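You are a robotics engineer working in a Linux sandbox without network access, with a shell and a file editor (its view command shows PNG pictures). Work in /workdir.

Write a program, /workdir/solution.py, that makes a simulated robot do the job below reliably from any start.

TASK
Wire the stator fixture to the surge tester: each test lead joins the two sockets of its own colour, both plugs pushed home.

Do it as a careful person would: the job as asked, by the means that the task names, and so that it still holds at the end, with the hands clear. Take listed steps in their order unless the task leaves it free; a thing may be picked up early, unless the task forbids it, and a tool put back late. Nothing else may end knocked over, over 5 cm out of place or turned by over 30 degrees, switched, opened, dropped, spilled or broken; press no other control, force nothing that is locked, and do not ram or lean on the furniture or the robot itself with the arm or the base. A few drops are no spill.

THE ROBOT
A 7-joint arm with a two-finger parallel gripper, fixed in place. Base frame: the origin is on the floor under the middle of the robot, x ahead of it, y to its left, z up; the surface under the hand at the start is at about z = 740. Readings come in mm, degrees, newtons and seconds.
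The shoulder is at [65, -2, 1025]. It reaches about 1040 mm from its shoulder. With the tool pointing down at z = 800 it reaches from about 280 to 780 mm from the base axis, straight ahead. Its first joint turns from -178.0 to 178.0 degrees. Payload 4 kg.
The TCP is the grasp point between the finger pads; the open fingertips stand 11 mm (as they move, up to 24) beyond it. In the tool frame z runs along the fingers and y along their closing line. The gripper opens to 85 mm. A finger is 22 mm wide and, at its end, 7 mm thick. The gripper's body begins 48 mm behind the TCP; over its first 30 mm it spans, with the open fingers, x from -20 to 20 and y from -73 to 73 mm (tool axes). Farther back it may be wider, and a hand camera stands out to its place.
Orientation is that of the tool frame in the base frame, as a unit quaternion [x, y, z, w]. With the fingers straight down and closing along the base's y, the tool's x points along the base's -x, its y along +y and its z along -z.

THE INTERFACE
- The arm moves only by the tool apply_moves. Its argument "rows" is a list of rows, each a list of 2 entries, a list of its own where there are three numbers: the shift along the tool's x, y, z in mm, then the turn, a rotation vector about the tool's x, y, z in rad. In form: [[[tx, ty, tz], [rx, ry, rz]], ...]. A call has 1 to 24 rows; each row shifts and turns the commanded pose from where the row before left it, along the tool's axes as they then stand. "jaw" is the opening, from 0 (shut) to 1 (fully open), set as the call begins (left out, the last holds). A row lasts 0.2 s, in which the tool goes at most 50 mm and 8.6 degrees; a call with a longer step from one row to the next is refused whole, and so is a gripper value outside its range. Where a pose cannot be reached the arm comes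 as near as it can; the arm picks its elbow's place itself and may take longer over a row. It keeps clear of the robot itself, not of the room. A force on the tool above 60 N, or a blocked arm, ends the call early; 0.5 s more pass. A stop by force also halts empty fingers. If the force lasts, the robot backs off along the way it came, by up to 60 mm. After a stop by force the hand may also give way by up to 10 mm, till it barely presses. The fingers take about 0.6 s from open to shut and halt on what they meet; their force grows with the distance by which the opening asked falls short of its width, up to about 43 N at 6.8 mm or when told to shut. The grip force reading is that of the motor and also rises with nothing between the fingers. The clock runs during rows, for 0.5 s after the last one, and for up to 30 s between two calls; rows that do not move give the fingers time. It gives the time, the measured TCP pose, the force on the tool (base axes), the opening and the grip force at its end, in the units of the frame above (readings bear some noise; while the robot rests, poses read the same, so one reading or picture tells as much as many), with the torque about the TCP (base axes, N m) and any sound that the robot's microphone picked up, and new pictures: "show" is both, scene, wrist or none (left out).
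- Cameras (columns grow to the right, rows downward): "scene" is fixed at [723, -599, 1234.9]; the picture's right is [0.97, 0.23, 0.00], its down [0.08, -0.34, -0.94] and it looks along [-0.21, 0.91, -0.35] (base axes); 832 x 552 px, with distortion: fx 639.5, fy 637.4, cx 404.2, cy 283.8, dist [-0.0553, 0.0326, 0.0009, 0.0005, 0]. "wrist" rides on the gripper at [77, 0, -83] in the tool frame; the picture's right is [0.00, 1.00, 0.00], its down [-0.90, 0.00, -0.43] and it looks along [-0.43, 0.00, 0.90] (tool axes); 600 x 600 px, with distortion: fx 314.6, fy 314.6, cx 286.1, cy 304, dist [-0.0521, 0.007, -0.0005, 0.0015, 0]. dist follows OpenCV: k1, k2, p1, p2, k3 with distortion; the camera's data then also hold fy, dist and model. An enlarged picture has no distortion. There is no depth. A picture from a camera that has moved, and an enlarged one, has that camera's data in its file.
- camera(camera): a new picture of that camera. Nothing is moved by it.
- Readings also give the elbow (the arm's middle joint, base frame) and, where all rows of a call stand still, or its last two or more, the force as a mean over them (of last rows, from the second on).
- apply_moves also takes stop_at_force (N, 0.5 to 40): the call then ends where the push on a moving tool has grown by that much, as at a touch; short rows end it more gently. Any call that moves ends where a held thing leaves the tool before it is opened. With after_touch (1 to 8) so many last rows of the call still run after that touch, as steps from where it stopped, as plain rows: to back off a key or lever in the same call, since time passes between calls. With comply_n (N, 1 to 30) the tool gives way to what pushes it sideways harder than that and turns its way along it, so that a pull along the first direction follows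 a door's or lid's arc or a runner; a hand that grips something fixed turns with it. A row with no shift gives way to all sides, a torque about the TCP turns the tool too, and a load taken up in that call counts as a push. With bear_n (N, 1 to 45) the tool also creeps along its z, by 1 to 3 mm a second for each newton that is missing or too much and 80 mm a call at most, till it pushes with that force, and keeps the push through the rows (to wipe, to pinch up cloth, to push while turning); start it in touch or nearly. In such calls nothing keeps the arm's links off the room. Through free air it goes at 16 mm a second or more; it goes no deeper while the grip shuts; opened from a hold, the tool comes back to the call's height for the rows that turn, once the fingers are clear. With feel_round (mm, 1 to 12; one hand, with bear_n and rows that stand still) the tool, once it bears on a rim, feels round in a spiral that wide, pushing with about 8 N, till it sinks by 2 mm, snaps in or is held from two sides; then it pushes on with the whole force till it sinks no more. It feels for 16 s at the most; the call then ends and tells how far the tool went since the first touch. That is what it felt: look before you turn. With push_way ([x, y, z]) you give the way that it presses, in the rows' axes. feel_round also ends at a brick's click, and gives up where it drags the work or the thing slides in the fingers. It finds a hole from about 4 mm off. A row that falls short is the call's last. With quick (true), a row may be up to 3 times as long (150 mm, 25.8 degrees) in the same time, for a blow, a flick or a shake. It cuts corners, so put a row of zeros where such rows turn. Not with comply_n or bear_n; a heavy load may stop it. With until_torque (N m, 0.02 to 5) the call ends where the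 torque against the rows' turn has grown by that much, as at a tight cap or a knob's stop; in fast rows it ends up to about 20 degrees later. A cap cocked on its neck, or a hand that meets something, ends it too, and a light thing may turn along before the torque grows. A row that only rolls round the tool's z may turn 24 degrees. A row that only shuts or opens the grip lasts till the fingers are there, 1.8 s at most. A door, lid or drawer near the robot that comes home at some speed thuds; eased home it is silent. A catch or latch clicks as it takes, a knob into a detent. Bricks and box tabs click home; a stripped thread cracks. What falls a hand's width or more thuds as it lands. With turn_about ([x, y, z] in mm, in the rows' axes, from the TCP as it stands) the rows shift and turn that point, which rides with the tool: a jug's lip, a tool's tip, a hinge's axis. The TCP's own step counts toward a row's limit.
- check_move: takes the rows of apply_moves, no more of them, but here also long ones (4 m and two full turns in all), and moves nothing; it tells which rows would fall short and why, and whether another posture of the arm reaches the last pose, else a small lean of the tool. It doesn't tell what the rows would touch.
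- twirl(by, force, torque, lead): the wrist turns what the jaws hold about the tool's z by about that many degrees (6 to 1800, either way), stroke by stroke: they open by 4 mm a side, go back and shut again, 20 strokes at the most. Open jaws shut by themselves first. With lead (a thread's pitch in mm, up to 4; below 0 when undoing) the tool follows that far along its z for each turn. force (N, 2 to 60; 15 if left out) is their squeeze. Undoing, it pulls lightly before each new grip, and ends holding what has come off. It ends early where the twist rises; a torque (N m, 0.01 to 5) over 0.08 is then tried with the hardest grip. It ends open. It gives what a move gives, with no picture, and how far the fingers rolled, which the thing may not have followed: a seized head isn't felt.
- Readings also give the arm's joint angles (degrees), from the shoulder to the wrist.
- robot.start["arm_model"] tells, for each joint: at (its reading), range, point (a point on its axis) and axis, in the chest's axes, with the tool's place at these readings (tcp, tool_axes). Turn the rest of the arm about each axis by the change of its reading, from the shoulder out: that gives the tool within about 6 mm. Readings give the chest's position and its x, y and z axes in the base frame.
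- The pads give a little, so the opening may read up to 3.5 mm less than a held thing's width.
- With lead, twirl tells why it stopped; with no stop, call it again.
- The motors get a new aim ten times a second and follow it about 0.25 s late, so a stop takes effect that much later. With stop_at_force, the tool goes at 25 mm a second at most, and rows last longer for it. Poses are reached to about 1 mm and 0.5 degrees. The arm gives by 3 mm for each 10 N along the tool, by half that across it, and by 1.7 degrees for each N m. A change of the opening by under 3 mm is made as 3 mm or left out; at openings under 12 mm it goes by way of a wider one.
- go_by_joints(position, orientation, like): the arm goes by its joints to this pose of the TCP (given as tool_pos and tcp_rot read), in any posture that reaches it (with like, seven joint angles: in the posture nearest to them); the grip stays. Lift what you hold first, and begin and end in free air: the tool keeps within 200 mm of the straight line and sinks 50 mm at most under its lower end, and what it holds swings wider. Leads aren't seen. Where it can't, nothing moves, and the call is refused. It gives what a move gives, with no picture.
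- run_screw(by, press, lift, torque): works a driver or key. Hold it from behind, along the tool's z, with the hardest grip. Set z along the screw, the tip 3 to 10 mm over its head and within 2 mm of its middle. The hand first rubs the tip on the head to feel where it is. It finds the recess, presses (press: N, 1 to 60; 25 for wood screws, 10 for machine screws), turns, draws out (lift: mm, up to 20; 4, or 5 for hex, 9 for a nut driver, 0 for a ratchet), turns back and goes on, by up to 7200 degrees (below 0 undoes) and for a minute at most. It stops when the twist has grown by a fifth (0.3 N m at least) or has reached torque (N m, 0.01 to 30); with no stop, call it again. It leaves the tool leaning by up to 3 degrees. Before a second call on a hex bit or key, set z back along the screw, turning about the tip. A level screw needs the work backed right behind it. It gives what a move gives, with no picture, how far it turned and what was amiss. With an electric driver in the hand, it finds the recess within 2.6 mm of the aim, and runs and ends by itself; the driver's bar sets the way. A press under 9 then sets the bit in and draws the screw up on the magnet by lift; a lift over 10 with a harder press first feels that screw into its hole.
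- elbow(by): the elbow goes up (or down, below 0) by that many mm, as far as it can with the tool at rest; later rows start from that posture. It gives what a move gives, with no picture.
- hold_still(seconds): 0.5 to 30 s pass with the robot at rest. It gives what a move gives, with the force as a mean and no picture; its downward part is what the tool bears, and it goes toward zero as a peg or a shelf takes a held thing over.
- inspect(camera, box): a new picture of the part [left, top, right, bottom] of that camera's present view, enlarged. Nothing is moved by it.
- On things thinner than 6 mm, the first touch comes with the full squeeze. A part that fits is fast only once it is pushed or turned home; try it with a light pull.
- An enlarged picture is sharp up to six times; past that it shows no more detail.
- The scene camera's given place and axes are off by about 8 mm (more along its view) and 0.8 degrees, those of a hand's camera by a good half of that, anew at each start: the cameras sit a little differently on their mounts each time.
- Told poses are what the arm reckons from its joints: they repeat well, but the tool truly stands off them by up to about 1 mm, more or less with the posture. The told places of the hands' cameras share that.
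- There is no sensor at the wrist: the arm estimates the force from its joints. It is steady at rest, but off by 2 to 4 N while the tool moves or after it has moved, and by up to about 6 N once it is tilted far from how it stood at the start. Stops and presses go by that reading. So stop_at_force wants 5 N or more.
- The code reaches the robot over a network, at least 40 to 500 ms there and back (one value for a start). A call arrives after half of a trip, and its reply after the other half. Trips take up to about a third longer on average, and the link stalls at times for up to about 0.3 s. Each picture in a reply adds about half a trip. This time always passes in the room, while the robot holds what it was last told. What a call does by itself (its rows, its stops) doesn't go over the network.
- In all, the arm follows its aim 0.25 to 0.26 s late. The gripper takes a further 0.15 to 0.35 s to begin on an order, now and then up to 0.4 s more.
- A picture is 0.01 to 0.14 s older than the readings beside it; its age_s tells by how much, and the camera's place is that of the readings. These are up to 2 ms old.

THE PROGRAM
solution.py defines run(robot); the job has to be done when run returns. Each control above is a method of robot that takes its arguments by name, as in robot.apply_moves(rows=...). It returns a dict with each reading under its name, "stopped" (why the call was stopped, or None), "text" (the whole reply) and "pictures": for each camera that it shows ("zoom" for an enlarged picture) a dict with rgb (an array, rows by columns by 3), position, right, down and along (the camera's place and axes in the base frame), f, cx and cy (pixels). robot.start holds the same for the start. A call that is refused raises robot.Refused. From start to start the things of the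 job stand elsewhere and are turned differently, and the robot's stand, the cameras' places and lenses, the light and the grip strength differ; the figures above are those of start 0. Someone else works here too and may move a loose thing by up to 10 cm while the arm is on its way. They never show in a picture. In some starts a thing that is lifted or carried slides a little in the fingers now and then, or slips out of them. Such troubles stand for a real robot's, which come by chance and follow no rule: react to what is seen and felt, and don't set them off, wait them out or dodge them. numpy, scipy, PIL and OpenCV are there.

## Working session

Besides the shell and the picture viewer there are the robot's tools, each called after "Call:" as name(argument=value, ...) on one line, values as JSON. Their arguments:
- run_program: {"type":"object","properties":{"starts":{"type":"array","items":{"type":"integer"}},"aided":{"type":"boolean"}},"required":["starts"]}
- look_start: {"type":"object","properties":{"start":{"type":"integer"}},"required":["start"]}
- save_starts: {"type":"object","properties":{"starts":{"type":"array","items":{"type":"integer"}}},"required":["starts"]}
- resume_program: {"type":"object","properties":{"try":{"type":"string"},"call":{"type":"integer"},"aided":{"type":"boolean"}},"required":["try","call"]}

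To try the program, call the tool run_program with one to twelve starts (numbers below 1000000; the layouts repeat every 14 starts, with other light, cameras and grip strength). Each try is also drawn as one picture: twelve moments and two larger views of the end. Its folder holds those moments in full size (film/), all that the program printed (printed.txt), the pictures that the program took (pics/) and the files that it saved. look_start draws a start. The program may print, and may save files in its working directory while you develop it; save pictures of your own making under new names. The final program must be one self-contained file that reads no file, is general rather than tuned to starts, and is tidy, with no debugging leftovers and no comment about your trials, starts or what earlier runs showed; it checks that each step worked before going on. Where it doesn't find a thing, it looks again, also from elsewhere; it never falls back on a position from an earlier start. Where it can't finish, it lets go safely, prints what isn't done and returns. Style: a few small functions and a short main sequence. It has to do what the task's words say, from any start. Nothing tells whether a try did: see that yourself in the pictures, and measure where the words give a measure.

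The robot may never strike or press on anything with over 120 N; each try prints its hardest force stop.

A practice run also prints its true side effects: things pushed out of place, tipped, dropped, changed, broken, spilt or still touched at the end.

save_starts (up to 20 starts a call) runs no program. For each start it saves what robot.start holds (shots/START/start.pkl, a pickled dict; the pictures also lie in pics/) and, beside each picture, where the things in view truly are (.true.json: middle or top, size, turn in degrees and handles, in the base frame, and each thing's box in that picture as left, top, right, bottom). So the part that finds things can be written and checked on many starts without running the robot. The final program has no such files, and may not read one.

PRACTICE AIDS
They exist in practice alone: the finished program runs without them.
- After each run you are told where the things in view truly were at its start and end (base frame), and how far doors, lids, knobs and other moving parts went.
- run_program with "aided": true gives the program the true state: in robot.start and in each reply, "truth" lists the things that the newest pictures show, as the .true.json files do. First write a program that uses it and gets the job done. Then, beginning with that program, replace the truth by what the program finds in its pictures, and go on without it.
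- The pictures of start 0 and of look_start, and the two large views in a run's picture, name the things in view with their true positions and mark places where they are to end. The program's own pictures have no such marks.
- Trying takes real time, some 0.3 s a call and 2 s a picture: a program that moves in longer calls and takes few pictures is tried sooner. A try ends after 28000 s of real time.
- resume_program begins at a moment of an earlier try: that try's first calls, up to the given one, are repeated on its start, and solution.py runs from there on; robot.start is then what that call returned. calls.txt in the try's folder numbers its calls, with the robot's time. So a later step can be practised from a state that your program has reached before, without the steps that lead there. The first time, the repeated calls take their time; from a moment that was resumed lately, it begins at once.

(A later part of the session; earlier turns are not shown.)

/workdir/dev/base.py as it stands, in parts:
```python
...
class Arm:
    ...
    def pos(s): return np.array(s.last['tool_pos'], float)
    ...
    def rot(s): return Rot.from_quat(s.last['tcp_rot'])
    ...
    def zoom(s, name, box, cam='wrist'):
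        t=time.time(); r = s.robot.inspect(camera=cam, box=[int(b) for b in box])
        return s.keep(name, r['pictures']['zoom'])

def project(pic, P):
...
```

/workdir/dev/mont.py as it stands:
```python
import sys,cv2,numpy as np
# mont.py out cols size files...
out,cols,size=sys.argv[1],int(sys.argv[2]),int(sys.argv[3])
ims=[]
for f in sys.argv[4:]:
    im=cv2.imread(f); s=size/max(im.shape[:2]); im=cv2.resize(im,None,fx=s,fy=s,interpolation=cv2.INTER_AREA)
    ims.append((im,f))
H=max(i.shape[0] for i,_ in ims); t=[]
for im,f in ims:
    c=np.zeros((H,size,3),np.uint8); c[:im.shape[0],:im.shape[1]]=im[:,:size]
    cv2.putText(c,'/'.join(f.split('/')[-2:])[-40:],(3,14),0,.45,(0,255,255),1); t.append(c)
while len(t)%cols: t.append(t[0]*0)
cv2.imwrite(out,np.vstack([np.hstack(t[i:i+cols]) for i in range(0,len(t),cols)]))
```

View /workdir/v/a.png

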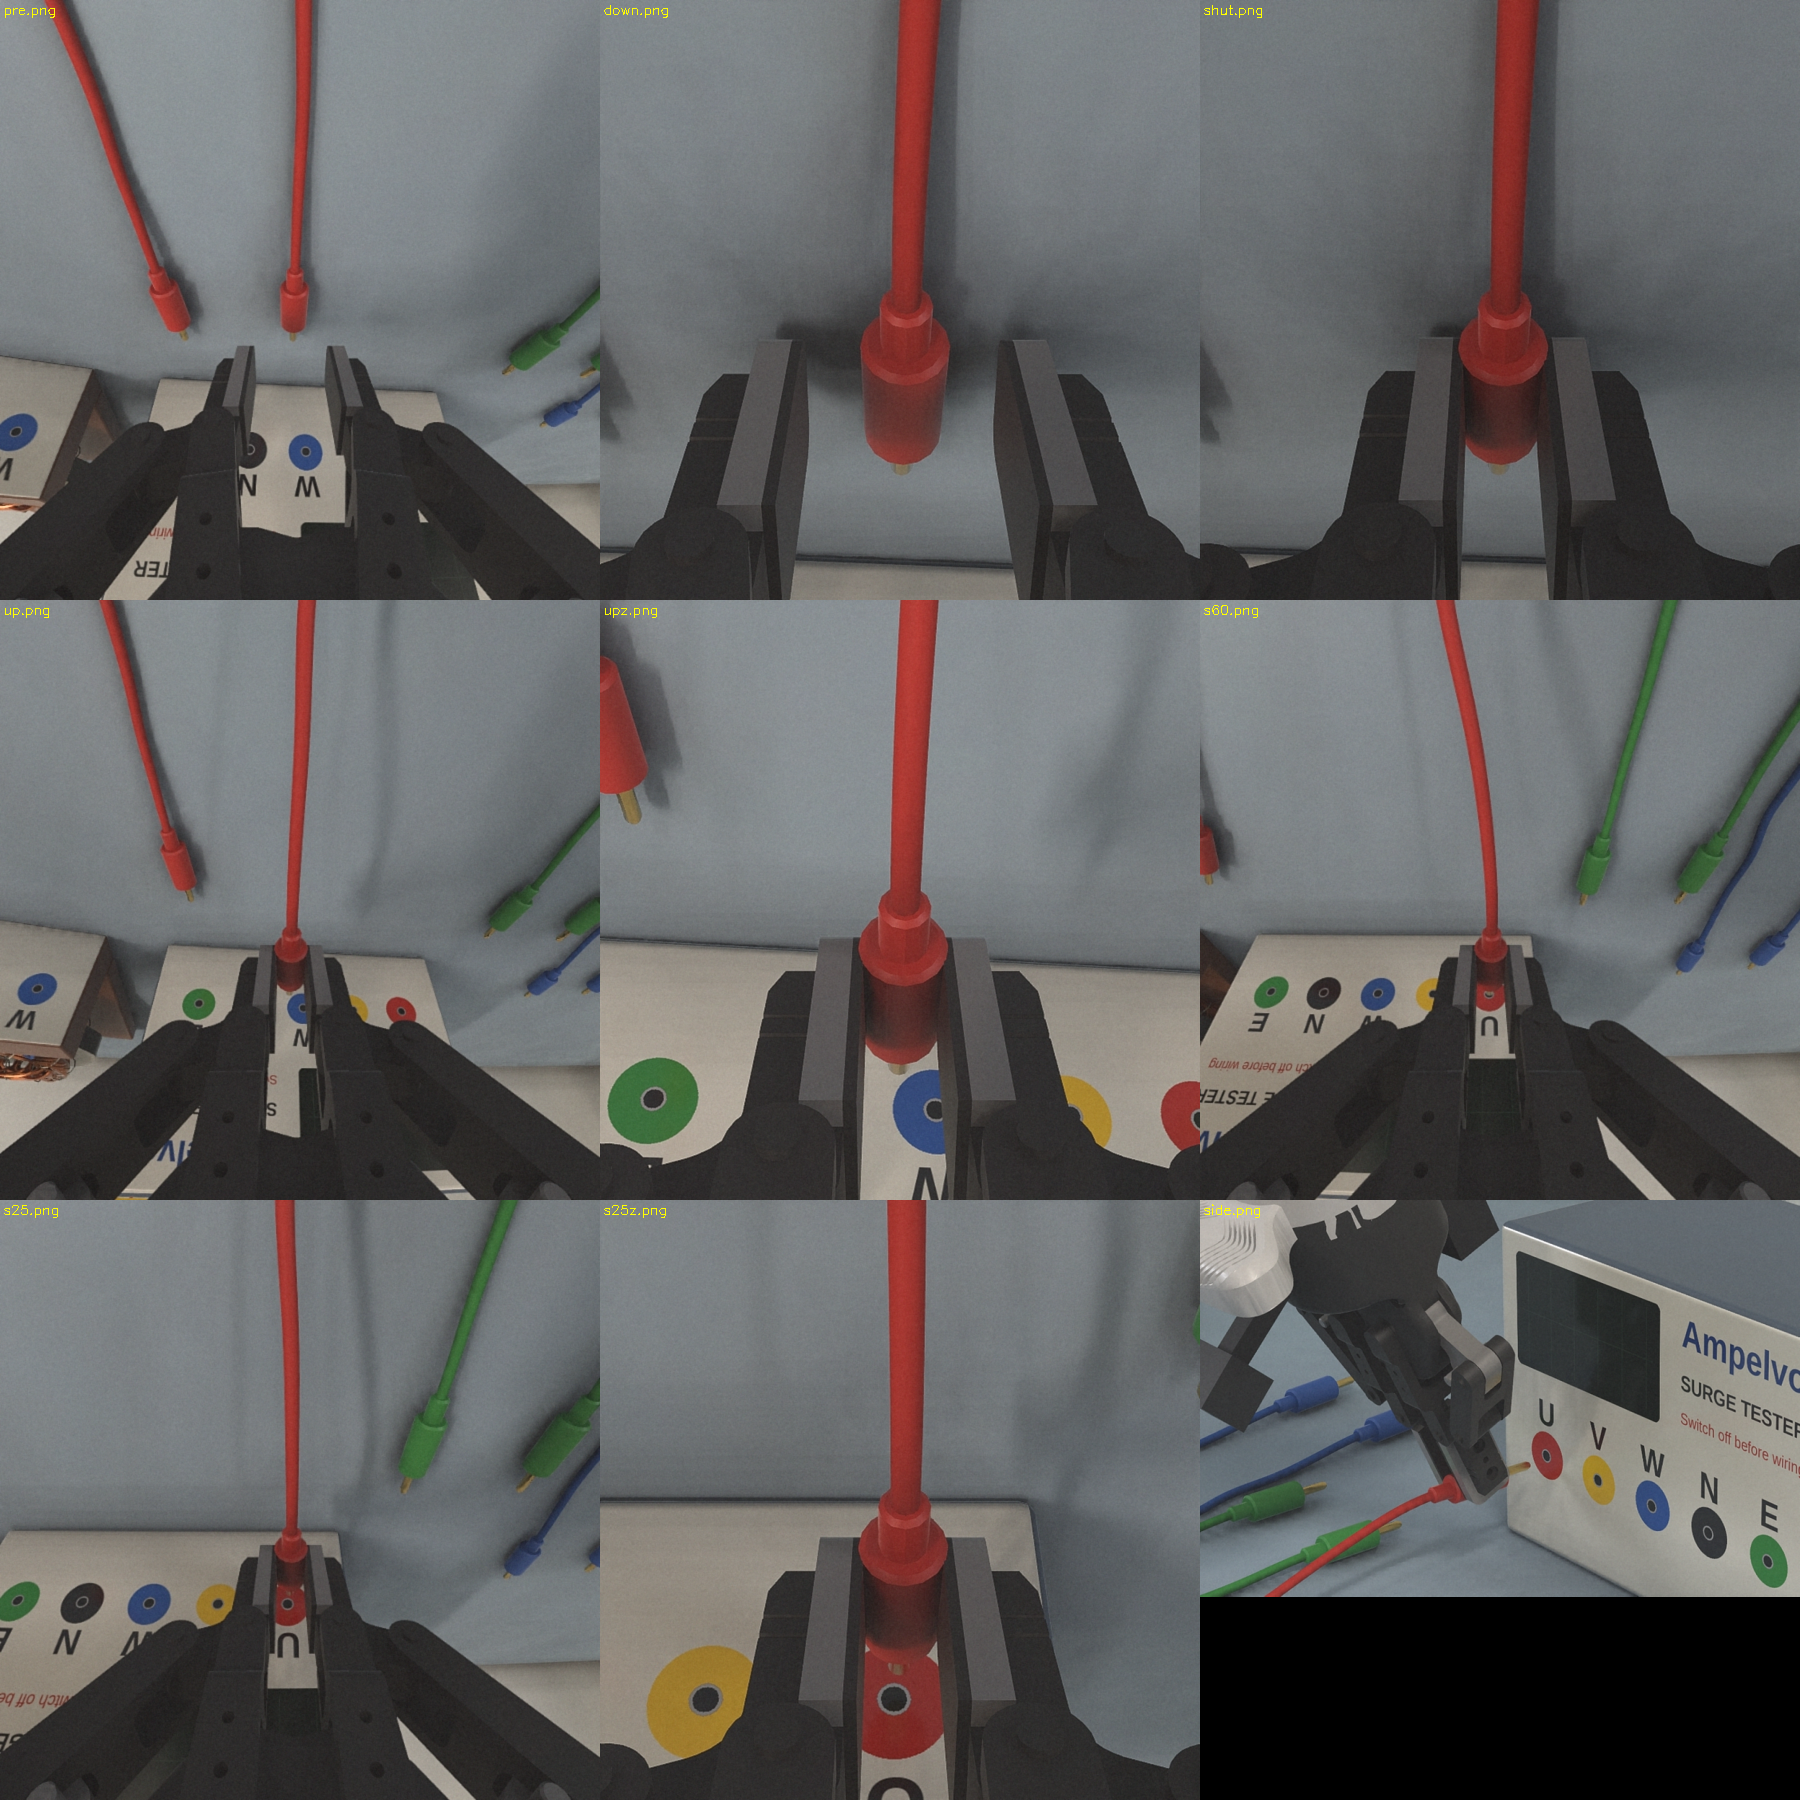

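```bash
cd /workdir && cat dev/base.py > solution.py; cat >> solution.py <<'EOF'

def hv(a): return np.array([np.cos(np.radians(a)), np.sin(np.radians(a)), 0])
def show(a):
    r=a.robot.camera(camera='wrist')
    for t in r['truth']:
        if 'red' in t['name']: print('   ',t)
def rel(a,d,n=1,**kw):
    a.last=a.robot.apply_moves(rows=[[a.rot.inv().apply(np.array(d)/n).tolist(),[0,0,0]]]*n,**kw)
    N=hv(45);U=hv(-45)
    f=np.array(a.last['contact_force'])
    extra={k:v for k,v in a.last.items() if k not in ('text','pictures','truth','tool_pos','tcp_rot','contact_force','joint angles','elbow','chest position','chest axes',"joints allow a turn about the tool's z of")}
    print('n,u,z',round(a.pos@N,1),round(a.pos@U,1),a.pos[2],'F',round(f@N,1),round(f@U,1),f[2],extra)
def run(robot):
    a = Arm(robot)
    print(robot.start.keys())
    n=hv(45); u=hv(-45)
    rel(a,0*n)
    for i in range(4): rel(a,4*n,2)
    a.zoom('i0',[240,330,340,430])
    for i in range(8):
        rel(a,2*n,2)
        if np.array(a.last['contact_force'])@n<-28: break
    print(a.last['text'])
    a.zoom('i1',[240,330,340,430]); show(a)
    sc = robot.camera(camera='scene')['pictures']['scene']
    S=np.array([564,447,740])-60*n-72*u+[0,0,46]
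    uu,v = project(sc, S)[0]
    a.zoom('side',[uu-80,v-55,uu+60,v+38],'scene')
    for i in range(12): rel(a,-1.5*n,2)
    show(a)
EOF
```

```text
(no output)
```

Call:
resume_program(try="004_start7", call=21, aided=true)

```text
start 7: the program ran to its end; ended at 54 s after 31 calls; force stops 0; side effects: test lead red tester plug is still touched; picture: runs/005_start7/film.png
truly, at the start (base frame, mm): blue test lead middle [286.0, 517.0, 743.0]; blue test plug middle [329.0, 627.0, 746.0], turned -36.0 degrees; blue test plug middle [377.0, 592.0, 746.0], turned -36.0 degrees; green test lead middle [282.0, 386.0, 743.0]; green test plug middle [339.0, 490.0, 746.0], turned -44.0 degrees; green test plug middle [383.0, 448.0, 746.0], turned -44.0 degrees; red test lead middle [422.0, 218.0, 743.0]; red test plug middle [470.0, 325.0, 746.0], turned -39.0 degrees; red test plug middle [517.0, 288.0, 746.0], turned -39.0 degrees; black test lead middle [521.0, 41.0, 743.0]; black test plug middle [595.0, 133.0, 746.0], turned -53.0 degrees; black test plug middle [631.0, 85.0, 746.0], turned -53.0 degrees; yellow test lead middle [646.0, -12.0, 743.0]; yellow test plug middle [730.0, 71.0, 746.0], turned -60.0 degrees; yellow test plug middle [760.0, 19.0, 746.0], turned -60.0 degrees
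truly, at the end (base frame, mm): blue test lead middle [286.0, 517.0, 743.0]; blue test plug middle [329.0, 627.0, 746.0], turned -36.0 degrees; blue test plug middle [377.0, 592.0, 746.0], turned -36.0 degrees; green test lead middle [282.0, 386.0, 743.0]; green test plug middle [339.0, 490.0, 746.0], turned -44.0 degrees; green test plug middle [383.0, 448.0, 746.0], turned -44.0 degrees; red test lead middle [388.0, 321.0, 754.0]; red test plug middle [452.0, 438.0, 787.0], turned -44.0 degrees; red test plug middle [522.0, 286.0, 747.0], turned -86.0 degrees; black test lead middle [521.0, 41.0, 743.0]; black test plug middle [595.0, 133.0, 746.0], turned -53.0 degrees; black test plug middle [631.0, 85.0, 746.0], turned -53.0 degrees; yellow test lead middle [646.0, -12.0, 743.0]; yellow test plug middle [730.0, 71.0, 746.0], turned -60.0 degrees; yellow test plug middle [760.0, 19.0, 746.0], turned -60.0 degrees; surge tester middle [564.0, 447.0, 815.0], turned -45.0 degrees
tre': [459.0, 443.0, 787.0], 'size': [13.0, 13.0, 54.0], 'yaw': -44.0, 'tilt': 94, 'foot_top_z': [778.0, 795.0]}
    {'name': 'red test plug', 'centre': [522.0, 286.0, 747.0], 'size': [13.0, 13.0, 54.0], 'yaw': -83.0, 'tilt': 90, 'foot_top_z': [739.0, 754.0]}
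n,u,z 628.2 11.0 806.1 F -15.9 0.8 5.7 {'stopped': None, 'time_s': 40.2, 'ft_torque': [-0.38, 0.32, 0.02], 'finger_gap': 12.8, 'grip_force': 30.5}
n,u,z 628.2 11.0 806.0 F -13.1 0.6 4.6 {'stopped': None, 'time_s': 41.3, 'ft_torque': [-0.34, 0.33, -0.03], 'finger_gap': 12.8, 'grip_force': 31.1}
n,u,z 628.1 11.1 806.0 F -10.5 0.6 3.6 {'stopped': None, 'time_s': 42.5, 'ft_torque': [-0.32, 0.3, -0.05], 'finger_gap': 12.8, 'grip_force': 30.4}
n,u,z 628.1 11.1 806.0 F -6.2 1.3 1.8 {'stopped': None, 'time_s': 43.7, 'ft_torque': [-0.31, 0.26, 0.01], 'finger_gap': 12.8, 'grip_force': 30.8}
n,u,z 628.1 11.0 806.0 F -3.5 0.8 0.9 {'stopped': None, 'time_s': 45.0, 'ft_torque': [-0.26, 0.25, -0.06], 'finger_gap': 12.8, 'grip_force': 30.7}
n,u,z 628.0 11.1 806.0 F -0.8 1.3 -0.6 {'stopped': None, 'time_s': 46.1, 'ft_torque': [-0.25, 0.21, -0.05], 'finger_gap': 12.8, 'grip_force': 30.8}
n,u,z 627.8 11.0 806.3 F 2.1 1.8 -2.1 {'stopped': None, 'time_s': 47.4, 'ft_torque': [-0.16, 0.12, -0.04], 'finger_gap': 12.8, 'grip_force': 30.7}
n,u,z 626.7 11.1 806.6 F 2.5 1.5 -1.7 {'stopped': None, 'time_s': 48.6, 'ft_torque': [0.02, -0.02, -0.06], 'finger_gap': 12.8, 'grip_force': 31.0}
n,u,z 625.7 11.2 806.5 F 2.9 0.5 -1.7 {'stopped': None, 'time_s': 49.9, 'ft_torque': [-0.08, 0.01, -0.14], 'finger_gap': 12.8, 'grip_force': 31.4}
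n,u,z 622.3 11.0 806.7 F -0.2 2.2 -1.7 {'stopped': None, 'time_s': 51.1, 'ft_torque': [0.01, 0.13, -0.09], 'finger_gap': 12.8, 'grip_force': 31.6}
n,u,z 621.3 11.0 806.6 F 0.0 1.4 -1.4 {'stopped': None, 'time_s': 52.3, 'ft_torque': [0.04, 0.08, -0.09], 'finger_gap': 12.8, 'grip_force': 30.8}
n,u,z 619.2 9.7 806.4 F 0.5 -0.2 -0.7 {'stopped': None, 'time_s': 53.5, 'ft_torque': [0.19, 0.11, 0.01], 'finger_gap': 12.8, 'grip_force': 31.0}
    {'name': 'red test lead', 'centre': [388.0, 321.0, 754.0], 'corners': [[497.0, 284.0, 747.0], [434.0, 420.0, 786.0], [322.0, 327.0, 749.0], [343.0, 275.0, 742.0]], 'top_z': 786.0}
    {'name': 'red test plug', 'centre': [452.0, 438.0, 787.0], 'size': [13.0, 13.0, 54.0], 'yaw': -44.0, 'tilt': 92, 'foot_top_z': [779.0, 795.0]}
    {'name': 'red test plug', 'centre': [522.0, 286.0, 747.0], 'size': [13.0, 13.0, 54.0], 'yaw': -86.0, 'tilt': 90, 'foot_top_z': [739.0, 754.0]}
```

```bash
cd /workdir/runs/005_start7; cat printed.txt | head -40 | cut -c1-260; python3 ../../dev/mont.py ../../v/a.png 3 600 i0.png i1.png side.png
```

```text
dict_keys(['stopped', 'text', 'time_s', 'tool_pos', 'tcp_rot', 'contact_force', 'ft_torque', 'finger_gap', 'grip_force', 'joint angles', 'elbow', 'chest position', 'chest axes', '5.89 times; it has an f, cx and cy of its own', 'truth', 'pictures', 'arm_model']
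n,u,z 606.0 10.3 806.5 F 0.5 -0.2 -0.6 {'stopped': None, 'time_s': 21.7, 'mean force': [0.24, 0.51, -0.65], 'ft_torque': [-0.11, 0.06, 0.02], 'finger_gap': 12.8, 'grip_force': 30.4}
n,u,z 610.2 10.5 807.5 F -0.5 -0.1 -0.5 {'stopped': None, 'time_s': 22.9, 'ft_torque': [0.03, -0.04, 0.04], 'finger_gap': 12.8, 'grip_force': 30.8}
n,u,z 614.1 10.5 807.2 F -0.6 -1.3 -0.6 {'stopped': None, 'time_s': 24.2, 'ft_torque': [-0.04, -0.2, -0.04], 'finger_gap': 12.8, 'grip_force': 30.7}
n,u,z 616.8 11.1 807.4 F -3.5 -0.2 0.5 {'stopped': None, 'time_s': 25.5, 'ft_torque': [0.15, -0.14, 0.04], 'finger_gap': 12.8, 'grip_force': 30.7}
n,u,z 620.5 11.0 807.4 F -4.6 0.5 0.6 {'stopped': None, 'time_s': 26.7, 'ft_torque': [0.02, 0.01, 0.04], 'finger_gap': 12.8, 'grip_force': 31.5}
n,u,z 621.1 11.0 807.2 F -6.4 0.6 0.8 {'stopped': None, 'time_s': 28.6, 'ft_torque': [-0.03, 0.07, 0.04], 'finger_gap': 12.8, 'grip_force': 30.5}
n,u,z 621.5 11.2 806.4 F -9.8 0.1 1.1 {'stopped': None, 'time_s': 29.8, 'ft_torque': [-0.03, -0.03, 0.03], 'finger_gap': 12.8, 'grip_force': 30.9}
n,u,z 621.8 11.2 806.2 F -12.1 0.4 1.1 {'stopped': None, 'time_s': 31.0, 'ft_torque': [-0.08, -0.01, 0.03], 'finger_gap': 12.8, 'grip_force': 30.0}
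n,u,z 625.4 11.3 807.3 F -8.8 0.4 3.0 {'stopped': None, 'time_s': 32.3, 'ft_torque': [-0.11, 0.15, -0.05], 'finger_gap': 12.8, 'grip_force': 30.2}
n,u,z 625.6 11.2 807.3 F -13.1 1.3 4.1 {'stopped': None, 'time_s': 33.5, 'ft_torque': [-0.18, 0.18, -0.07], 'finger_gap': 12.8, 'grip_force': 31.2}
n,u,z 625.9 11.3 806.9 F -17.3 0.7 5.7 {'stopped': None, 'time_s': 34.6, 'ft_torque': [-0.18, 0.17, -0.05], 'finger_gap': 12.8, 'grip_force': 30.6}
n,u,z 626.1 11.1 806.9 F -19.2 0.8 5.5 {'stopped': None, 'time_s': 35.9, 'ft_torque': [-0.25, 0.18, -0.03], 'finger_gap': 12.8, 'grip_force': 30.5}
n,u,z 628.1 11.0 806.2 F -18.2 1.0 6.0 {'stopped': None, 'time_s': 37.2, 'ft_torque': [-0.4, 0.33, 0.0], 'finger_gap': 12.8, 'grip_force': 31.2}
time_s: 37.2
tool_pos: [451.9, 436.3, 806.2]
tcp_rot: [-0.376, 0.904, 0.08, 0.188]
contact_force: [-12.2, -13.6, 6.0]
ft_torque: [-0.4, 0.33, 0.0]
finger_gap: 12.8
grip_force: 31.2
joint angles: [80.0, 50.3, 50.9, 103.9, -76.0, 35.7, -121.0]
elbow: [123.9, 321.0, 1289.8]
joints allow a turn about the tool's z of: [50.0, -360.0]
chest position: [-0.3, -0.3, 1024.8]
chest axes: [[1.0, 0.0, 0.0004], [0.0, 1.0, 0.0004], [-0.0004, -0.0004, 1.0]]
    {'name': 'red test lead', 'centre': [392.0, 322.0, 753.0], 'corners': [[497.0, 283.0, 747.0], [441.0, 425.0, 785.0], [330.0, 331.0, 749.0], [347.0, 274.0, 742.0]], 'top_z': 785.0}
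    {'name': 'red test plug', 'centre': [459.0, 443.0, 787.0], 'size': [13.0, 13.0, 54.0], 'yaw': -44.0, 'tilt': 94, 'foot_top_z': [778.0, 795.0]}
    {'name': 'red test plug', 'centre': [522.0, 286.0, 747.0], 'size': [13.0, 13.0, 54.0], 'yaw': -83.0, 'tilt': 90, 'foot_top_z': [739.0, 754.0]}
n,u,z 628.2 11.0 806.1 F -15.9 0.8 5.7 {'stopped': None, 'time_s': 40.2, 'ft_torque': [-0.38, 0.32, 0.02], 'finger_gap': 12.8, 'grip_force': 30.5}
n,u,z 628.2 11.0 806.0 F -13.1 0.6 4.6 {'stopped': None, 'time_s': 41.3, 'ft_torque': [-0.34, 0.33, -0.03], 'finger_gap': 12.8, 'grip_force': 31.1}
n,u,z 628.1 11.1 806.0 F -10.5 0.6 3.6 {'stopped': None, 'time_s': 42.5, 'ft_torque': [-0.32, 0.3, -0.05], 'finger_gap': 12.8, 'grip_force': 30.4}
n,u,z 628.1 11.1 806.0 F -6.2 1.3 1.8 {'stopped': None, 'time_s': 43.7, 'ft_torque': [-0.31, 0.26, 0.01], 'finger_gap': 12.8, 'grip_force': 30.8}
n,u,z 628.1 11.0 806.0 F -3.5 0.8 0.9 {'stopped': None, 'time_s': 45.0, 'ft_torque': [-0.26, 0.25, -0.06], 'finger_gap': 12.8, 'grip_force': 30.7}
n,u,z 628.0 11.1 806.0 F -0.8 1.3 -0.6 {'stopped': None, 'time_s': 46.1, 'ft_torque': [-0.25, 0.21, -0.05], 'finger_gap': 12.8, 'grip_force': 30.8}
n,u,z 627.8 11.0 806.3 F 2.1 1.8 -2.1 {'stopped': None, 'time_s': 47.4, 'ft_torque': [-0.16, 0.12, -0.04], 'finger_gap': 12.8, 'grip_force': 30.7}
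n,u,z 626.7 11.1 806.6 F 2.5 1.5 -1.7 {'stopped': None, 'time_s': 48.6, 'ft_torque': [0.02, -0.02, -0.06], 'finger_gap': 12.8, 'grip_force': 31.0}
n,u,z 625.7 11.2 806.5 F 2.9 0.5 -1.7 {'stopped': None, 'time_s': 49.9, 'ft_torque': [-0.08, 0.01, -0.14], 'finger_gap': 12.8, 'grip_force': 31.4}
n,u,z 622.3 11.0 806.7 F -0.2 2.2 -1.7 {'stopped': None, 'time_s': 51.1, 'ft_torque': [0.01, 0.13, -0.09], 'finger_gap': 12.8, 'grip_force': 31.6}
n,u,z 621.3 11.0 806.6 F 0.0 1.4 -1.4 {'stopped': None, 'time_s': 52.3, 'ft_torque': [0.04, 0.08, -0.09], 'finger_gap': 12.8, 'grip_force': 30.8}
```

View /workdir/v/a.png

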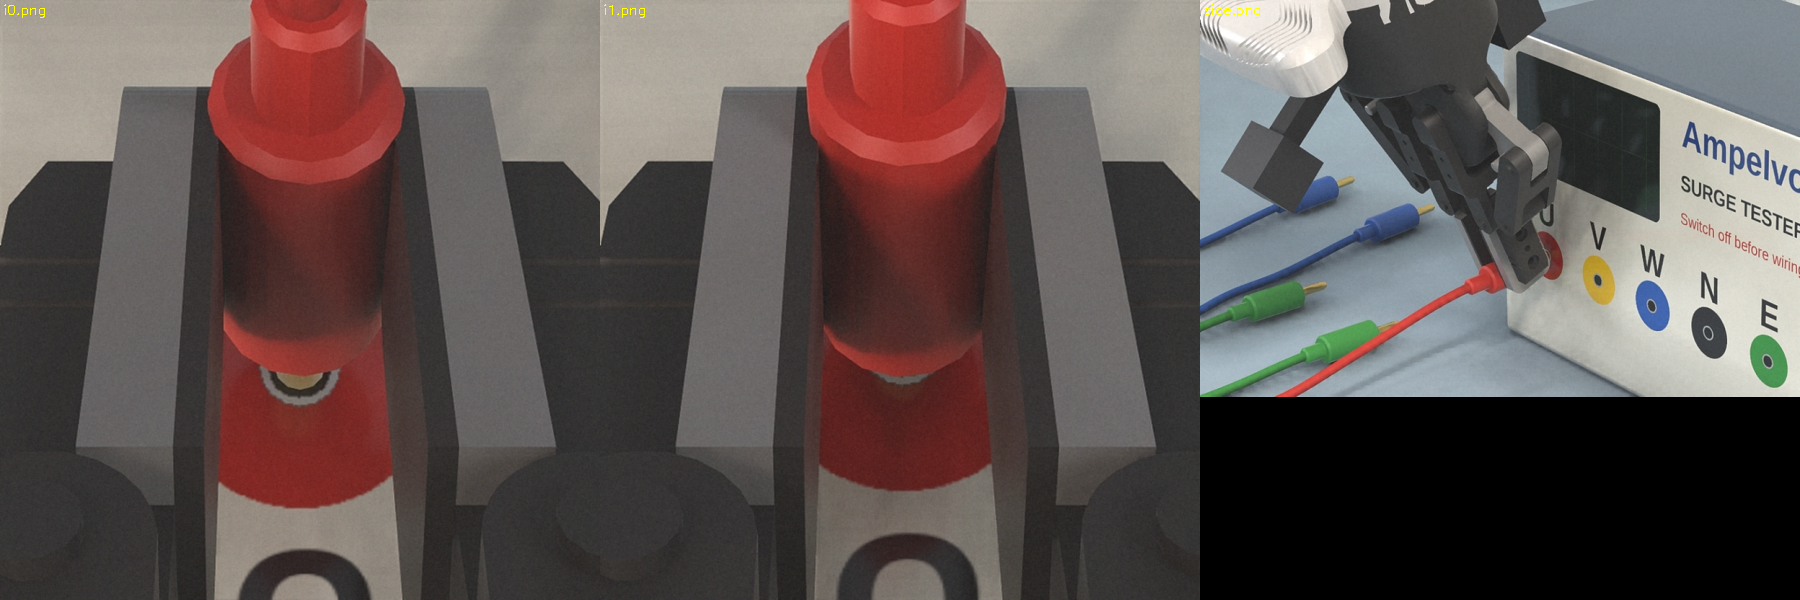

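```bash
cd /workdir && cat > dev/exp_common.py <<'EOF'

def hv(a): return np.array([np.cos(np.radians(a)), np.sin(np.radians(a)), 0])
N=hv(45);U=hv(-45);Z=np.array([0,0,1.])
def show(a,col='red'):
    r=a.robot.camera(camera='wrist')
    for t in r['truth']:
        if col in t['name'] and 'plug' in t['name'] and t['centre'][2]>760: print('   plug gap',round(654.9-13-np.array(t['centre'])@N,1),t['centre'],t['yaw'],t['tilt'])
def rel(a,d,n=1,**kw):
    a.last=a.robot.apply_moves(rows=[[a.rot.inv().apply(np.array(d)/n).tolist(),[0,0,0]]]*n,**kw)
    f=np.array(a.last['contact_force'])
    extra={k:v for k,v in a.last.items() if k not in ('text','pictures','truth','tool_pos','tcp_rot','contact_force','joint angles','elbow','chest position','chest axes',"joints allow a turn about the tool's z of",'grip_force','mean force')}
    print('n,u,z',round(a.pos@N,1),round(a.pos@U,1),a.pos[2],'pitch',round(np.degrees(np.arcsin(a.rot.apply(Z)@N)),1),'F',round(f@N,1),round(f@U,1),f[2],extra)
EOF
cat dev/base.py dev/exp_common.py > solution.py; cat >> solution.py <<'EOF'
def run(robot):
    a = Arm(robot)
    rel(a,8*N,2)
    way=a.rot.inv().apply(N).tolist()
    for f in (15,20,25,30,35):
        rel(a,0*N,8,bear_n=f,push_way=way); show(a)
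    a.zoom('i1',[240,330,340,430])
    for i in range(16): rel(a,-2*N,2)
    show(a)
EOF
```

```text
(no output)
```

Call:
resume_program(try="004_start7", call=21, aided=true)

```text
start 7: the program ran to its end; ended at 57 s after 29 calls; force stops 0; side effects: test lead red tester plug is still touched; picture: runs/006_start7/film.png
truly, at the start (base frame, mm): blue test lead middle [286.0, 517.0, 743.0]; blue test plug middle [329.0, 627.0, 746.0], turned -36.0 degrees; blue test plug middle [377.0, 592.0, 746.0], turned -36.0 degrees; green test lead middle [282.0, 386.0, 743.0]; green test plug middle [339.0, 490.0, 746.0], turned -44.0 degrees; green test plug middle [383.0, 448.0, 746.0], turned -44.0 degrees; red test lead middle [422.0, 218.0, 743.0]; red test plug middle [470.0, 325.0, 746.0], turned -39.0 degrees; red test plug middle [517.0, 288.0, 746.0], turned -39.0 degrees; black test lead middle [521.0, 41.0, 743.0]; black test plug middle [595.0, 133.0, 746.0], turned -53.0 degrees; black test plug middle [631.0, 85.0, 746.0], turned -53.0 degrees; yellow test lead middle [646.0, -12.0, 743.0]; yellow test plug middle [730.0, 71.0, 746.0], turned -60.0 degrees; yellow test plug middle [760.0, 19.0, 746.0], turned -60.0 degrees
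truly, at the end (base frame, mm): blue test lead middle [286.0, 517.0, 743.0]; blue test plug middle [329.0, 627.0, 746.0], turned -36.0 degrees; blue test plug middle [377.0, 592.0, 746.0], turned -36.0 degrees; green test lead middle [282.0, 386.0, 743.0]; green test plug middle [339.0, 490.0, 746.0], turned -44.0 degrees; green test plug middle [383.0, 448.0, 746.0], turned -44.0 degrees; red test lead middle [403.0, 358.0, 755.0]; red test plug middle [484.0, 470.0, 789.0], turned -45.0 degrees; red test plug middle [523.0, 285.0, 747.0], turned -106.0 degrees; black test lead middle [521.0, 41.0, 743.0]; black test plug middle [595.0, 133.0, 746.0], turned -53.0 degrees; black test plug middle [631.0, 85.0, 746.0], turned -53.0 degrees; yellow test lead middle [646.0, -12.0, 743.0]; yellow test plug middle [730.0, 71.0, 746.0], turned -60.0 degrees; yellow test plug middle [760.0, 19.0, 746.0], turned -60.0 degrees; surge tester middle [595.0, 463.0, 815.0], turned -59.0 degrees
.8}
   plug gap -22.1 [473.0, 466.0, 785.0] -44.0 98
n,u,z 695.2 5.7 802.6 pitch 23.7 F -14.8 -6.6 0.6 {'stopped': None, 'time_s': 36.0, 'ft_torque': [-0.23, 0.33, -0.56], 'finger_gap': 13.5}
   plug gap -54.6 [496.0, 489.0, 785.0] -48.0 96
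n,u,z 695.0 5.9 802.7 pitch 23.6 F -11.6 -5.8 -0.9 {'stopped': None, 'time_s': 38.2, 'ft_torque': [-0.21, 0.29, -0.41], 'finger_gap': 13.5}
n,u,z 694.9 5.9 802.6 pitch 23.9 F -7.4 -6.4 -2.1 {'stopped': None, 'time_s': 39.5, 'ft_torque': [-0.18, 0.29, -0.4], 'finger_gap': 13.5}
n,u,z 694.8 5.9 802.6 pitch 24.0 F -3.0 -5.8 -3.7 {'stopped': None, 'time_s': 40.6, 'ft_torque': [-0.13, 0.27, -0.39], 'finger_gap': 13.5}
n,u,z 694.7 6.0 802.6 pitch 24.2 F -0.2 -5.7 -4.5 {'stopped': None, 'time_s': 41.9, 'ft_torque': [-0.09, 0.23, -0.37], 'finger_gap': 13.5}
n,u,z 694.7 5.9 803.1 pitch 24.4 F 4.6 -5.2 -5.9 {'stopped': None, 'time_s': 43.0, 'ft_torque': [-0.06, 0.18, -0.37], 'finger_gap': 13.2}
n,u,z 693.7 6.2 803.2 pitch 24.6 F 5.7 -4.9 -4.4 {'stopped': None, 'time_s': 44.2, 'ft_torque': [-0.05, 0.19, -0.31], 'finger_gap': 13.2}
n,u,z 692.0 6.9 803.4 pitch 24.7 F 7.1 -4.3 -5.4 {'stopped': None, 'time_s': 45.5, 'ft_torque': [-0.04, 0.23, -0.24], 'finger_gap': 13.2}
n,u,z 689.9 8.1 803.6 pitch 24.7 F 8.1 -2.8 -4.6 {'stopped': None, 'time_s': 46.7, 'ft_torque': [-0.14, 0.45, -0.15], 'finger_gap': 13.2}
n,u,z 688.7 8.4 803.8 pitch 24.8 F 9.1 -2.3 -5.6 {'stopped': None, 'time_s': 47.8, 'ft_torque': [-0.02, 0.42, -0.09], 'finger_gap': 13.2}
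n,u,z 687.1 8.7 803.8 pitch 25.0 F 10.3 -2.1 -5.7 {'stopped': None, 'time_s': 49.0, 'ft_torque': [0.05, 0.28, -0.01], 'finger_gap': 13.2}
n,u,z 684.8 9.5 804.1 pitch 24.9 F 9.1 -0.9 -5.7 {'stopped': None, 'time_s': 50.2, 'ft_torque': [0.1, 0.17, -0.07], 'finger_gap': 12.8}
n,u,z 682.9 10.0 804.2 pitch 25.0 F 8.6 -0.8 -5.4 {'stopped': None, 'time_s': 51.4, 'ft_torque': [0.17, 0.14, -0.05], 'finger_gap': 12.8}
n,u,z 678.0 10.1 806.3 pitch 24.8 F -0.1 -0.4 -1.6 {'stopped': None, 'time_s': 52.6, 'ft_torque': [0.1, -0.07, 0.12], 'finger_gap': 12.8}
n,u,z 676.3 10.4 806.2 pitch 24.9 F 1.0 -1.0 -1.2 {'stopped': None, 'time_s': 53.9, 'ft_torque': [0.01, -0.1, 0.05], 'finger_gap': 12.8}
n,u,z 674.1 10.3 805.9 pitch 24.8 F 0.5 -0.9 -0.9 {'stopped': None, 'time_s': 55.1, 'ft_torque': [0.05, -0.08, 0.03], 'finger_gap': 12.8}
n,u,z 672.5 10.1 805.7 pitch 24.8 F 1.1 -0.8 -1.1 {'stopped': None, 'time_s': 56.4, 'ft_torque': [-0.03, -0.01, 0.06], 'finger_gap': 12.8}
   plug gap -32.7 [484.0, 470.0, 789.0] -45.0 92
```

```bash
cd /workdir; cat runs/006_start7/printed.txt | head -12 | cut -c1-400
```

```text
n,u,z 614.0 10.0 806.5 pitch 25.0 F -0.2 -0.6 -1.4 {'stopped': None, 'time_s': 21.9, 'ft_torque': [0.02, -0.09, -0.02], 'finger_gap': 12.8}
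n,u,z 622.3 11.2 804.6 pitch 24.0 F -12.0 0.2 0.6 {'stopped': None, 'time_s': 24.4, 'ft_torque': [-0.12, 0.15, 0.1], 'finger_gap': 12.8}
   plug gap 8.3 [456.0, 440.0, 785.0] -44.0 98
n,u,z 623.7 10.7 803.7 pitch 23.6 F -19.7 1.0 2.0 {'stopped': None, 'time_s': 27.2, 'ft_torque': [-0.08, 0.19, 0.11], 'finger_gap': 12.8}
   plug gap 7.6 [456.0, 441.0, 784.0] -44.0 100
n,u,z 632.6 9.1 803.5 pitch 23.4 F -17.8 -1.6 -0.7 {'stopped': None, 'time_s': 30.2, 'ft_torque': [-0.32, 0.3, -0.02], 'finger_gap': 12.8}
   plug gap 2.7 [458.0, 446.0, 784.0] -44.0 99
n,u,z 659.6 5.7 803.4 pitch 23.8 F -14.8 -6.9 1.3 {'stopped': None, 'time_s': 33.1, 'ft_torque': [-0.2, 0.19, -0.24], 'finger_gap': 12.8}
   plug gap -22.1 [473.0, 466.0, 785.0] -44.0 98
n,u,z 695.2 5.7 802.6 pitch 23.7 F -14.8 -6.6 0.6 {'stopped': None, 'time_s': 36.0, 'ft_torque': [-0.23, 0.33, -0.56], 'finger_gap': 13.5}
   plug gap -54.6 [496.0, 489.0, 785.0] -48.0 96
n,u,z 695.0 5.9 802.7 pitch 23.6 F -11.6 -5.8 -0.9 {'stopped': None, 'time_s': 38.2, 'ft_torque': [-0.21, 0.29, -0.41], 'finger_gap': 13.5}
```

```bash
cd /workdir && cat dev/base.py dev/exp_common.py > solution.py; cat >> solution.py <<'EOF'
def run(robot):
    a = Arm(robot)
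    rel(a,7*N+2*Z+0.7*U,2)
    u0,z0=11.1,808.6
    for i in range(18):
        d=1.5*N+0.8*((u0-a.pos@U)*U+(z0-a.pos[2])*Z)
        rel(a,d,1)
        if i%3==2: show(a)
        if np.array(a.last['contact_force'])@N<-16: break
    show(a)
    a.zoom('i1',[240,330,340,430])
    for i in range(16):
        d=-1.5*N+0.8*((u0-a.pos@U)*U+(z0-a.pos[2])*Z)
        rel(a,d,1)
    show(a)
EOF
```

```text
(no output)
```

Call:
resume_program(try="004_start7", call=21, aided=true)

```text
start 7: the program ran to its end; ended at 59 s after 41 calls; force stops 0; side effects: test lead red tester plug is still touched; picture: runs/007_start7/film.png
truly, at the start (base frame, mm): blue test lead middle [286.0, 517.0, 743.0]; blue test plug middle [329.0, 627.0, 746.0], turned -36.0 degrees; blue test plug middle [377.0, 592.0, 746.0], turned -36.0 degrees; green test lead middle [282.0, 386.0, 743.0]; green test plug middle [339.0, 490.0, 746.0], turned -44.0 degrees; green test plug middle [383.0, 448.0, 746.0], turned -44.0 degrees; red test lead middle [422.0, 218.0, 743.0]; red test plug middle [470.0, 325.0, 746.0], turned -39.0 degrees; red test plug middle [517.0, 288.0, 746.0], turned -39.0 degrees; black test lead middle [521.0, 41.0, 743.0]; black test plug middle [595.0, 133.0, 746.0], turned -53.0 degrees; black test plug middle [631.0, 85.0, 746.0], turned -53.0 degrees; yellow test lead middle [646.0, -12.0, 743.0]; yellow test plug middle [730.0, 71.0, 746.0], turned -60.0 degrees; yellow test plug middle [760.0, 19.0, 746.0], turned -60.0 degrees
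truly, at the end (base frame, mm): blue test lead middle [286.0, 517.0, 743.0]; blue test plug middle [329.0, 627.0, 746.0], turned -36.0 degrees; blue test plug middle [377.0, 592.0, 746.0], turned -36.0 degrees; green test lead middle [282.0, 386.0, 743.0]; green test plug middle [339.0, 490.0, 746.0], turned -44.0 degrees; green test plug middle [383.0, 448.0, 746.0], turned -44.0 degrees; red test lead middle [388.0, 318.0, 754.0]; red test plug middle [450.0, 434.0, 788.0], turned -45.0 degrees; red test plug middle [522.0, 286.0, 747.0], turned -86.0 degrees; black test lead middle [521.0, 41.0, 743.0]; black test plug middle [595.0, 133.0, 746.0], turned -53.0 degrees; black test plug middle [631.0, 85.0, 746.0], turned -53.0 degrees; yellow test lead middle [646.0, -12.0, 743.0]; yellow test plug middle [730.0, 71.0, 746.0], turned -60.0 degrees; yellow test plug middle [760.0, 19.0, 746.0], turned -60.0 degrees; surge tester middle [564.0, 447.0, 815.0], turned -45.0 degrees
finger_gap': 12.8}
   plug gap 2.7 [460.0, 444.0, 787.0] -45.0 92
n,u,z 627.6 11.0 807.8 pitch 23.7 F -17.3 -1.3 1.9 {'stopped': None, 'time_s': 40.8, 'ft_torque': [-0.31, 0.06, 0.03], 'finger_gap': 12.8}
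   plug gap 2.0 [460.0, 445.0, 787.0] -45.0 92
n,u,z 627.8 11.0 807.8 pitch 23.7 F -14.1 -1.3 -0.5 {'stopped': None, 'time_s': 42.8, 'ft_torque': [-0.3, 0.06, 0.05], 'finger_gap': 12.8}
n,u,z 627.7 11.1 808.2 pitch 23.8 F -11.0 -1.3 -2.9 {'stopped': None, 'time_s': 43.8, 'ft_torque': [-0.27, 0.07, 0.05], 'finger_gap': 12.8}
n,u,z 627.8 11.1 808.9 pitch 24.0 F -8.4 -0.4 -3.7 {'stopped': None, 'time_s': 44.8, 'ft_torque': [-0.12, 0.2, 0.08], 'finger_gap': 12.8}
n,u,z 627.8 11.1 808.9 pitch 24.1 F -6.0 -0.5 -4.1 {'stopped': None, 'time_s': 45.9, 'ft_torque': [-0.09, 0.17, 0.07], 'finger_gap': 12.8}
n,u,z 627.6 11.0 809.2 pitch 24.5 F -2.3 -0.4 -3.5 {'stopped': None, 'time_s': 46.9, 'ft_torque': [-0.15, 0.13, 0.0], 'finger_gap': 12.8}
n,u,z 627.6 11.0 809.4 pitch 24.7 F 0.6 0.0 -5.2 {'stopped': None, 'time_s': 47.9, 'ft_torque': [-0.07, 0.17, 0.06], 'finger_gap': 12.8}
n,u,z 627.6 11.0 809.4 pitch 24.8 F 1.4 1.0 -4.3 {'stopped': None, 'time_s': 48.9, 'ft_torque': [-0.04, 0.14, 0.03], 'finger_gap': 12.8}
n,u,z 626.6 10.9 809.2 pitch 24.9 F 2.9 0.8 -2.3 {'stopped': None, 'time_s': 49.9, 'ft_torque': [-0.02, 0.05, 0.01], 'finger_gap': 12.8}
n,u,z 625.2 11.1 809.4 pitch 25.1 F 3.7 0.2 -1.6 {'stopped': None, 'time_s': 51.0, 'ft_torque': [0.04, 0.11, 0.07], 'finger_gap': 12.8}
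n,u,z 623.7 11.0 809.4 pitch 25.2 F 4.0 -0.7 -1.2 {'stopped': None, 'time_s': 52.0, 'ft_torque': [-0.01, 0.13, 0.06], 'finger_gap': 12.8}
n,u,z 622.7 11.1 809.4 pitch 25.3 F 4.2 -0.2 0.5 {'stopped': None, 'time_s': 53.0, 'ft_torque': [0.09, 0.18, 0.13], 'finger_gap': 12.8}
n,u,z 619.1 11.0 809.0 pitch 25.1 F -0.2 -1.2 2.1 {'stopped': None, 'time_s': 54.0, 'ft_torque': [0.08, 0.09, 0.14], 'finger_gap': 12.8}
n,u,z 617.7 11.2 807.4 pitch 25.0 F 0.7 -0.3 1.6 {'stopped': None, 'time_s': 55.0, 'ft_torque': [0.09, 0.18, 0.15], 'finger_gap': 12.8}
n,u,z 616.0 11.4 807.1 pitch 24.8 F 1.7 -1.4 -1.0 {'stopped': None, 'time_s': 56.1, 'ft_torque': [-0.14, 0.18, 0.02], 'finger_gap': 12.8}
n,u,z 614.6 10.6 808.6 pitch 24.9 F -0.3 -0.0 0.1 {'stopped': None, 'time_s': 57.1, 'ft_torque': [0.09, 0.12, 0.01], 'finger_gap': 12.8}
n,u,z 612.6 11.6 808.8 pitch 24.9 F 0.4 -0.2 -0.3 {'stopped': None, 'time_s': 58.1, 'ft_torque': [0.03, 0.1, -0.04], 'finger_gap': 12.8}
   plug gap 16.8 [450.0, 434.0, 789.0] -45.0 91
```

```bash
cd /workdir; cat runs/007_start7/printed.txt | head -30 | cut -c1-400
```

```text
n,u,z 613.3 11.4 808.6 pitch 25.0 F -0.1 -0.7 -1.1 {'stopped': None, 'time_s': 21.9, 'ft_torque': [0.0, -0.06, -0.06], 'finger_gap': 12.8}
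n,u,z 614.3 11.3 808.3 pitch 25.0 F -0.2 -0.4 0.1 {'stopped': None, 'time_s': 23.0, 'ft_torque': [0.08, 0.01, 0.03], 'finger_gap': 12.8}
n,u,z 615.7 10.9 809.7 pitch 25.1 F 0.1 -0.3 -0.2 {'stopped': None, 'time_s': 24.0, 'ft_torque': [0.06, 0.03, 0.03], 'finger_gap': 12.8}
n,u,z 616.9 11.0 808.1 pitch 25.0 F 0.1 0.0 0.5 {'stopped': None, 'time_s': 25.0, 'ft_torque': [0.05, 0.1, 0.14], 'finger_gap': 12.8}
   plug gap 11.9 [453.0, 438.0, 788.0] -45.0 90
n,u,z 618.9 11.0 808.6 pitch 25.0 F -2.0 -0.3 -0.9 {'stopped': None, 'time_s': 26.4, 'ft_torque': [0.06, -0.13, 0.05], 'finger_gap': 12.8}
n,u,z 619.5 11.0 808.6 pitch 25.0 F -3.1 -0.4 -0.5 {'stopped': None, 'time_s': 27.4, 'ft_torque': [0.02, -0.1, 0.05], 'finger_gap': 12.8}
n,u,z 620.6 11.0 808.7 pitch 24.7 F -4.3 0.2 0.2 {'stopped': None, 'time_s': 28.6, 'ft_torque': [-0.01, 0.03, 0.09], 'finger_gap': 12.8}
   plug gap 9.0 [455.0, 440.0, 788.0] -45.0 90
n,u,z 621.3 10.8 808.7 pitch 24.6 F -6.5 -0.3 0.1 {'stopped': None, 'time_s': 30.1, 'ft_torque': [0.01, -0.07, 0.06], 'finger_gap': 12.8}
n,u,z 624.4 11.2 808.7 pitch 24.8 F -1.6 -1.3 -0.5 {'stopped': None, 'time_s': 31.1, 'ft_torque': [-0.12, 0.0, 0.05], 'finger_gap': 12.8}
n,u,z 625.2 11.2 808.8 pitch 24.6 F -3.3 -1.4 1.1 {'stopped': None, 'time_s': 32.1, 'ft_torque': [-0.1, 0.08, 0.07], 'finger_gap': 12.8}
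   plug gap 4.1 [459.0, 443.0, 788.0] -45.0 90
n,u,z 625.5 11.0 808.6 pitch 24.6 F -5.1 -0.7 1.4 {'stopped': None, 'time_s': 33.6, 'ft_torque': [-0.13, 0.08, 0.04], 'finger_gap': 12.8}
n,u,z 626.1 11.0 808.5 pitch 24.5 F -7.9 -1.0 1.9 {'stopped': None, 'time_s': 34.7, 'ft_torque': [-0.08, 0.04, 0.06], 'finger_gap': 12.8}
n,u,z 626.6 11.3 808.2 pitch 24.4 F -10.4 -0.8 1.7 {'stopped': None, 'time_s': 35.8, 'ft_torque': [-0.1, 0.02, 0.09], 'finger_gap': 12.8}
   plug gap 3.4 [459.0, 444.0, 788.0] -45.0 91
n,u,z 627.1 11.4 808.1 pitch 24.2 F -11.2 -1.8 1.3 {'stopped': None, 'time_s': 37.3, 'ft_torque': [-0.21, 0.05, 0.1], 'finger_gap': 12.8}
n,u,z 627.3 11.4 808.1 pitch 24.1 F -12.8 -1.2 2.2 {'stopped': None, 'time_s': 38.3, 'ft_torque': [-0.26, 0.09, 0.07], 'finger_gap': 12.8}
n,u,z 627.4 11.1 807.9 pitch 23.9 F -14.8 -1.3 1.2 {'stopped': None, 'time_s': 39.3, 'ft_torque': [-0.29, 0.08, 0.05], 'finger_gap': 12.8}
   plug gap 2.7 [460.0, 444.0, 787.0] -45.0 92
n,u,z 627.6 11.0 807.8 pitch 23.7 F -17.3 -1.3 1.9 {'stopped': None, 'time_s': 40.8, 'ft_torque': [-0.31, 0.06, 0.03], 'finger_gap': 12.8}
   plug gap 2.0 [460.0, 445.0, 787.0] -45.0 92
n,u,z 627.8 11.0 807.8 pitch 23.7 F -14.1 -1.3 -0.5 {'stopped': None, 'time_s': 42.8, 'ft_torque': [-0.3, 0.06, 0.05], 'finger_gap': 12.8}
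n,u,z 627.7 11.1 808.2 pitch 23.8 F -11.0 -1.3 -2.9 {'stopped': None, 'time_s': 43.8, 'ft_torque': [-0.27, 0.07, 0.05], 'finger_gap': 12.8}
n,u,z 627.8 11.1 808.9 pitch 24.0 F -8.4 -0.4 -3.7 {'stopped': None, 'time_s': 44.8, 'ft_torque': [-0.12, 0.2, 0.08], 'finger_gap': 12.8}
n,u,z 627.8 11.1 808.9 pitch 24.1 F -6.0 -0.5 -4.1 {'stopped': None, 'time_s': 45.9, 'ft_torque': [-0.09, 0.17, 0.07], 'finger_gap': 12.8}
n,u,z 627.6 11.0 809.2 pitch 24.5 F -2.3 -0.4 -3.5 {'stopped': None, 'time_s': 46.9, 'ft_torque': [-0.15, 0.13, 0.0], 'finger_gap': 12.8}
n,u,z 627.6 11.0 809.4 pitch 24.7 F 0.6 0.0 -5.2 {'stopped': None, 'time_s': 47.9, 'ft_torque': [-0.07, 0.17, 0.06], 'finger_gap': 12.8}
n,u,z 627.6 11.0 809.4 pitch 24.8 F 1.4 1.0 -4.3 {'stopped': None, 'time_s': 48.9, 'ft_torque': [-0.04, 0.14, 0.03], 'finger_gap': 12.8}
```

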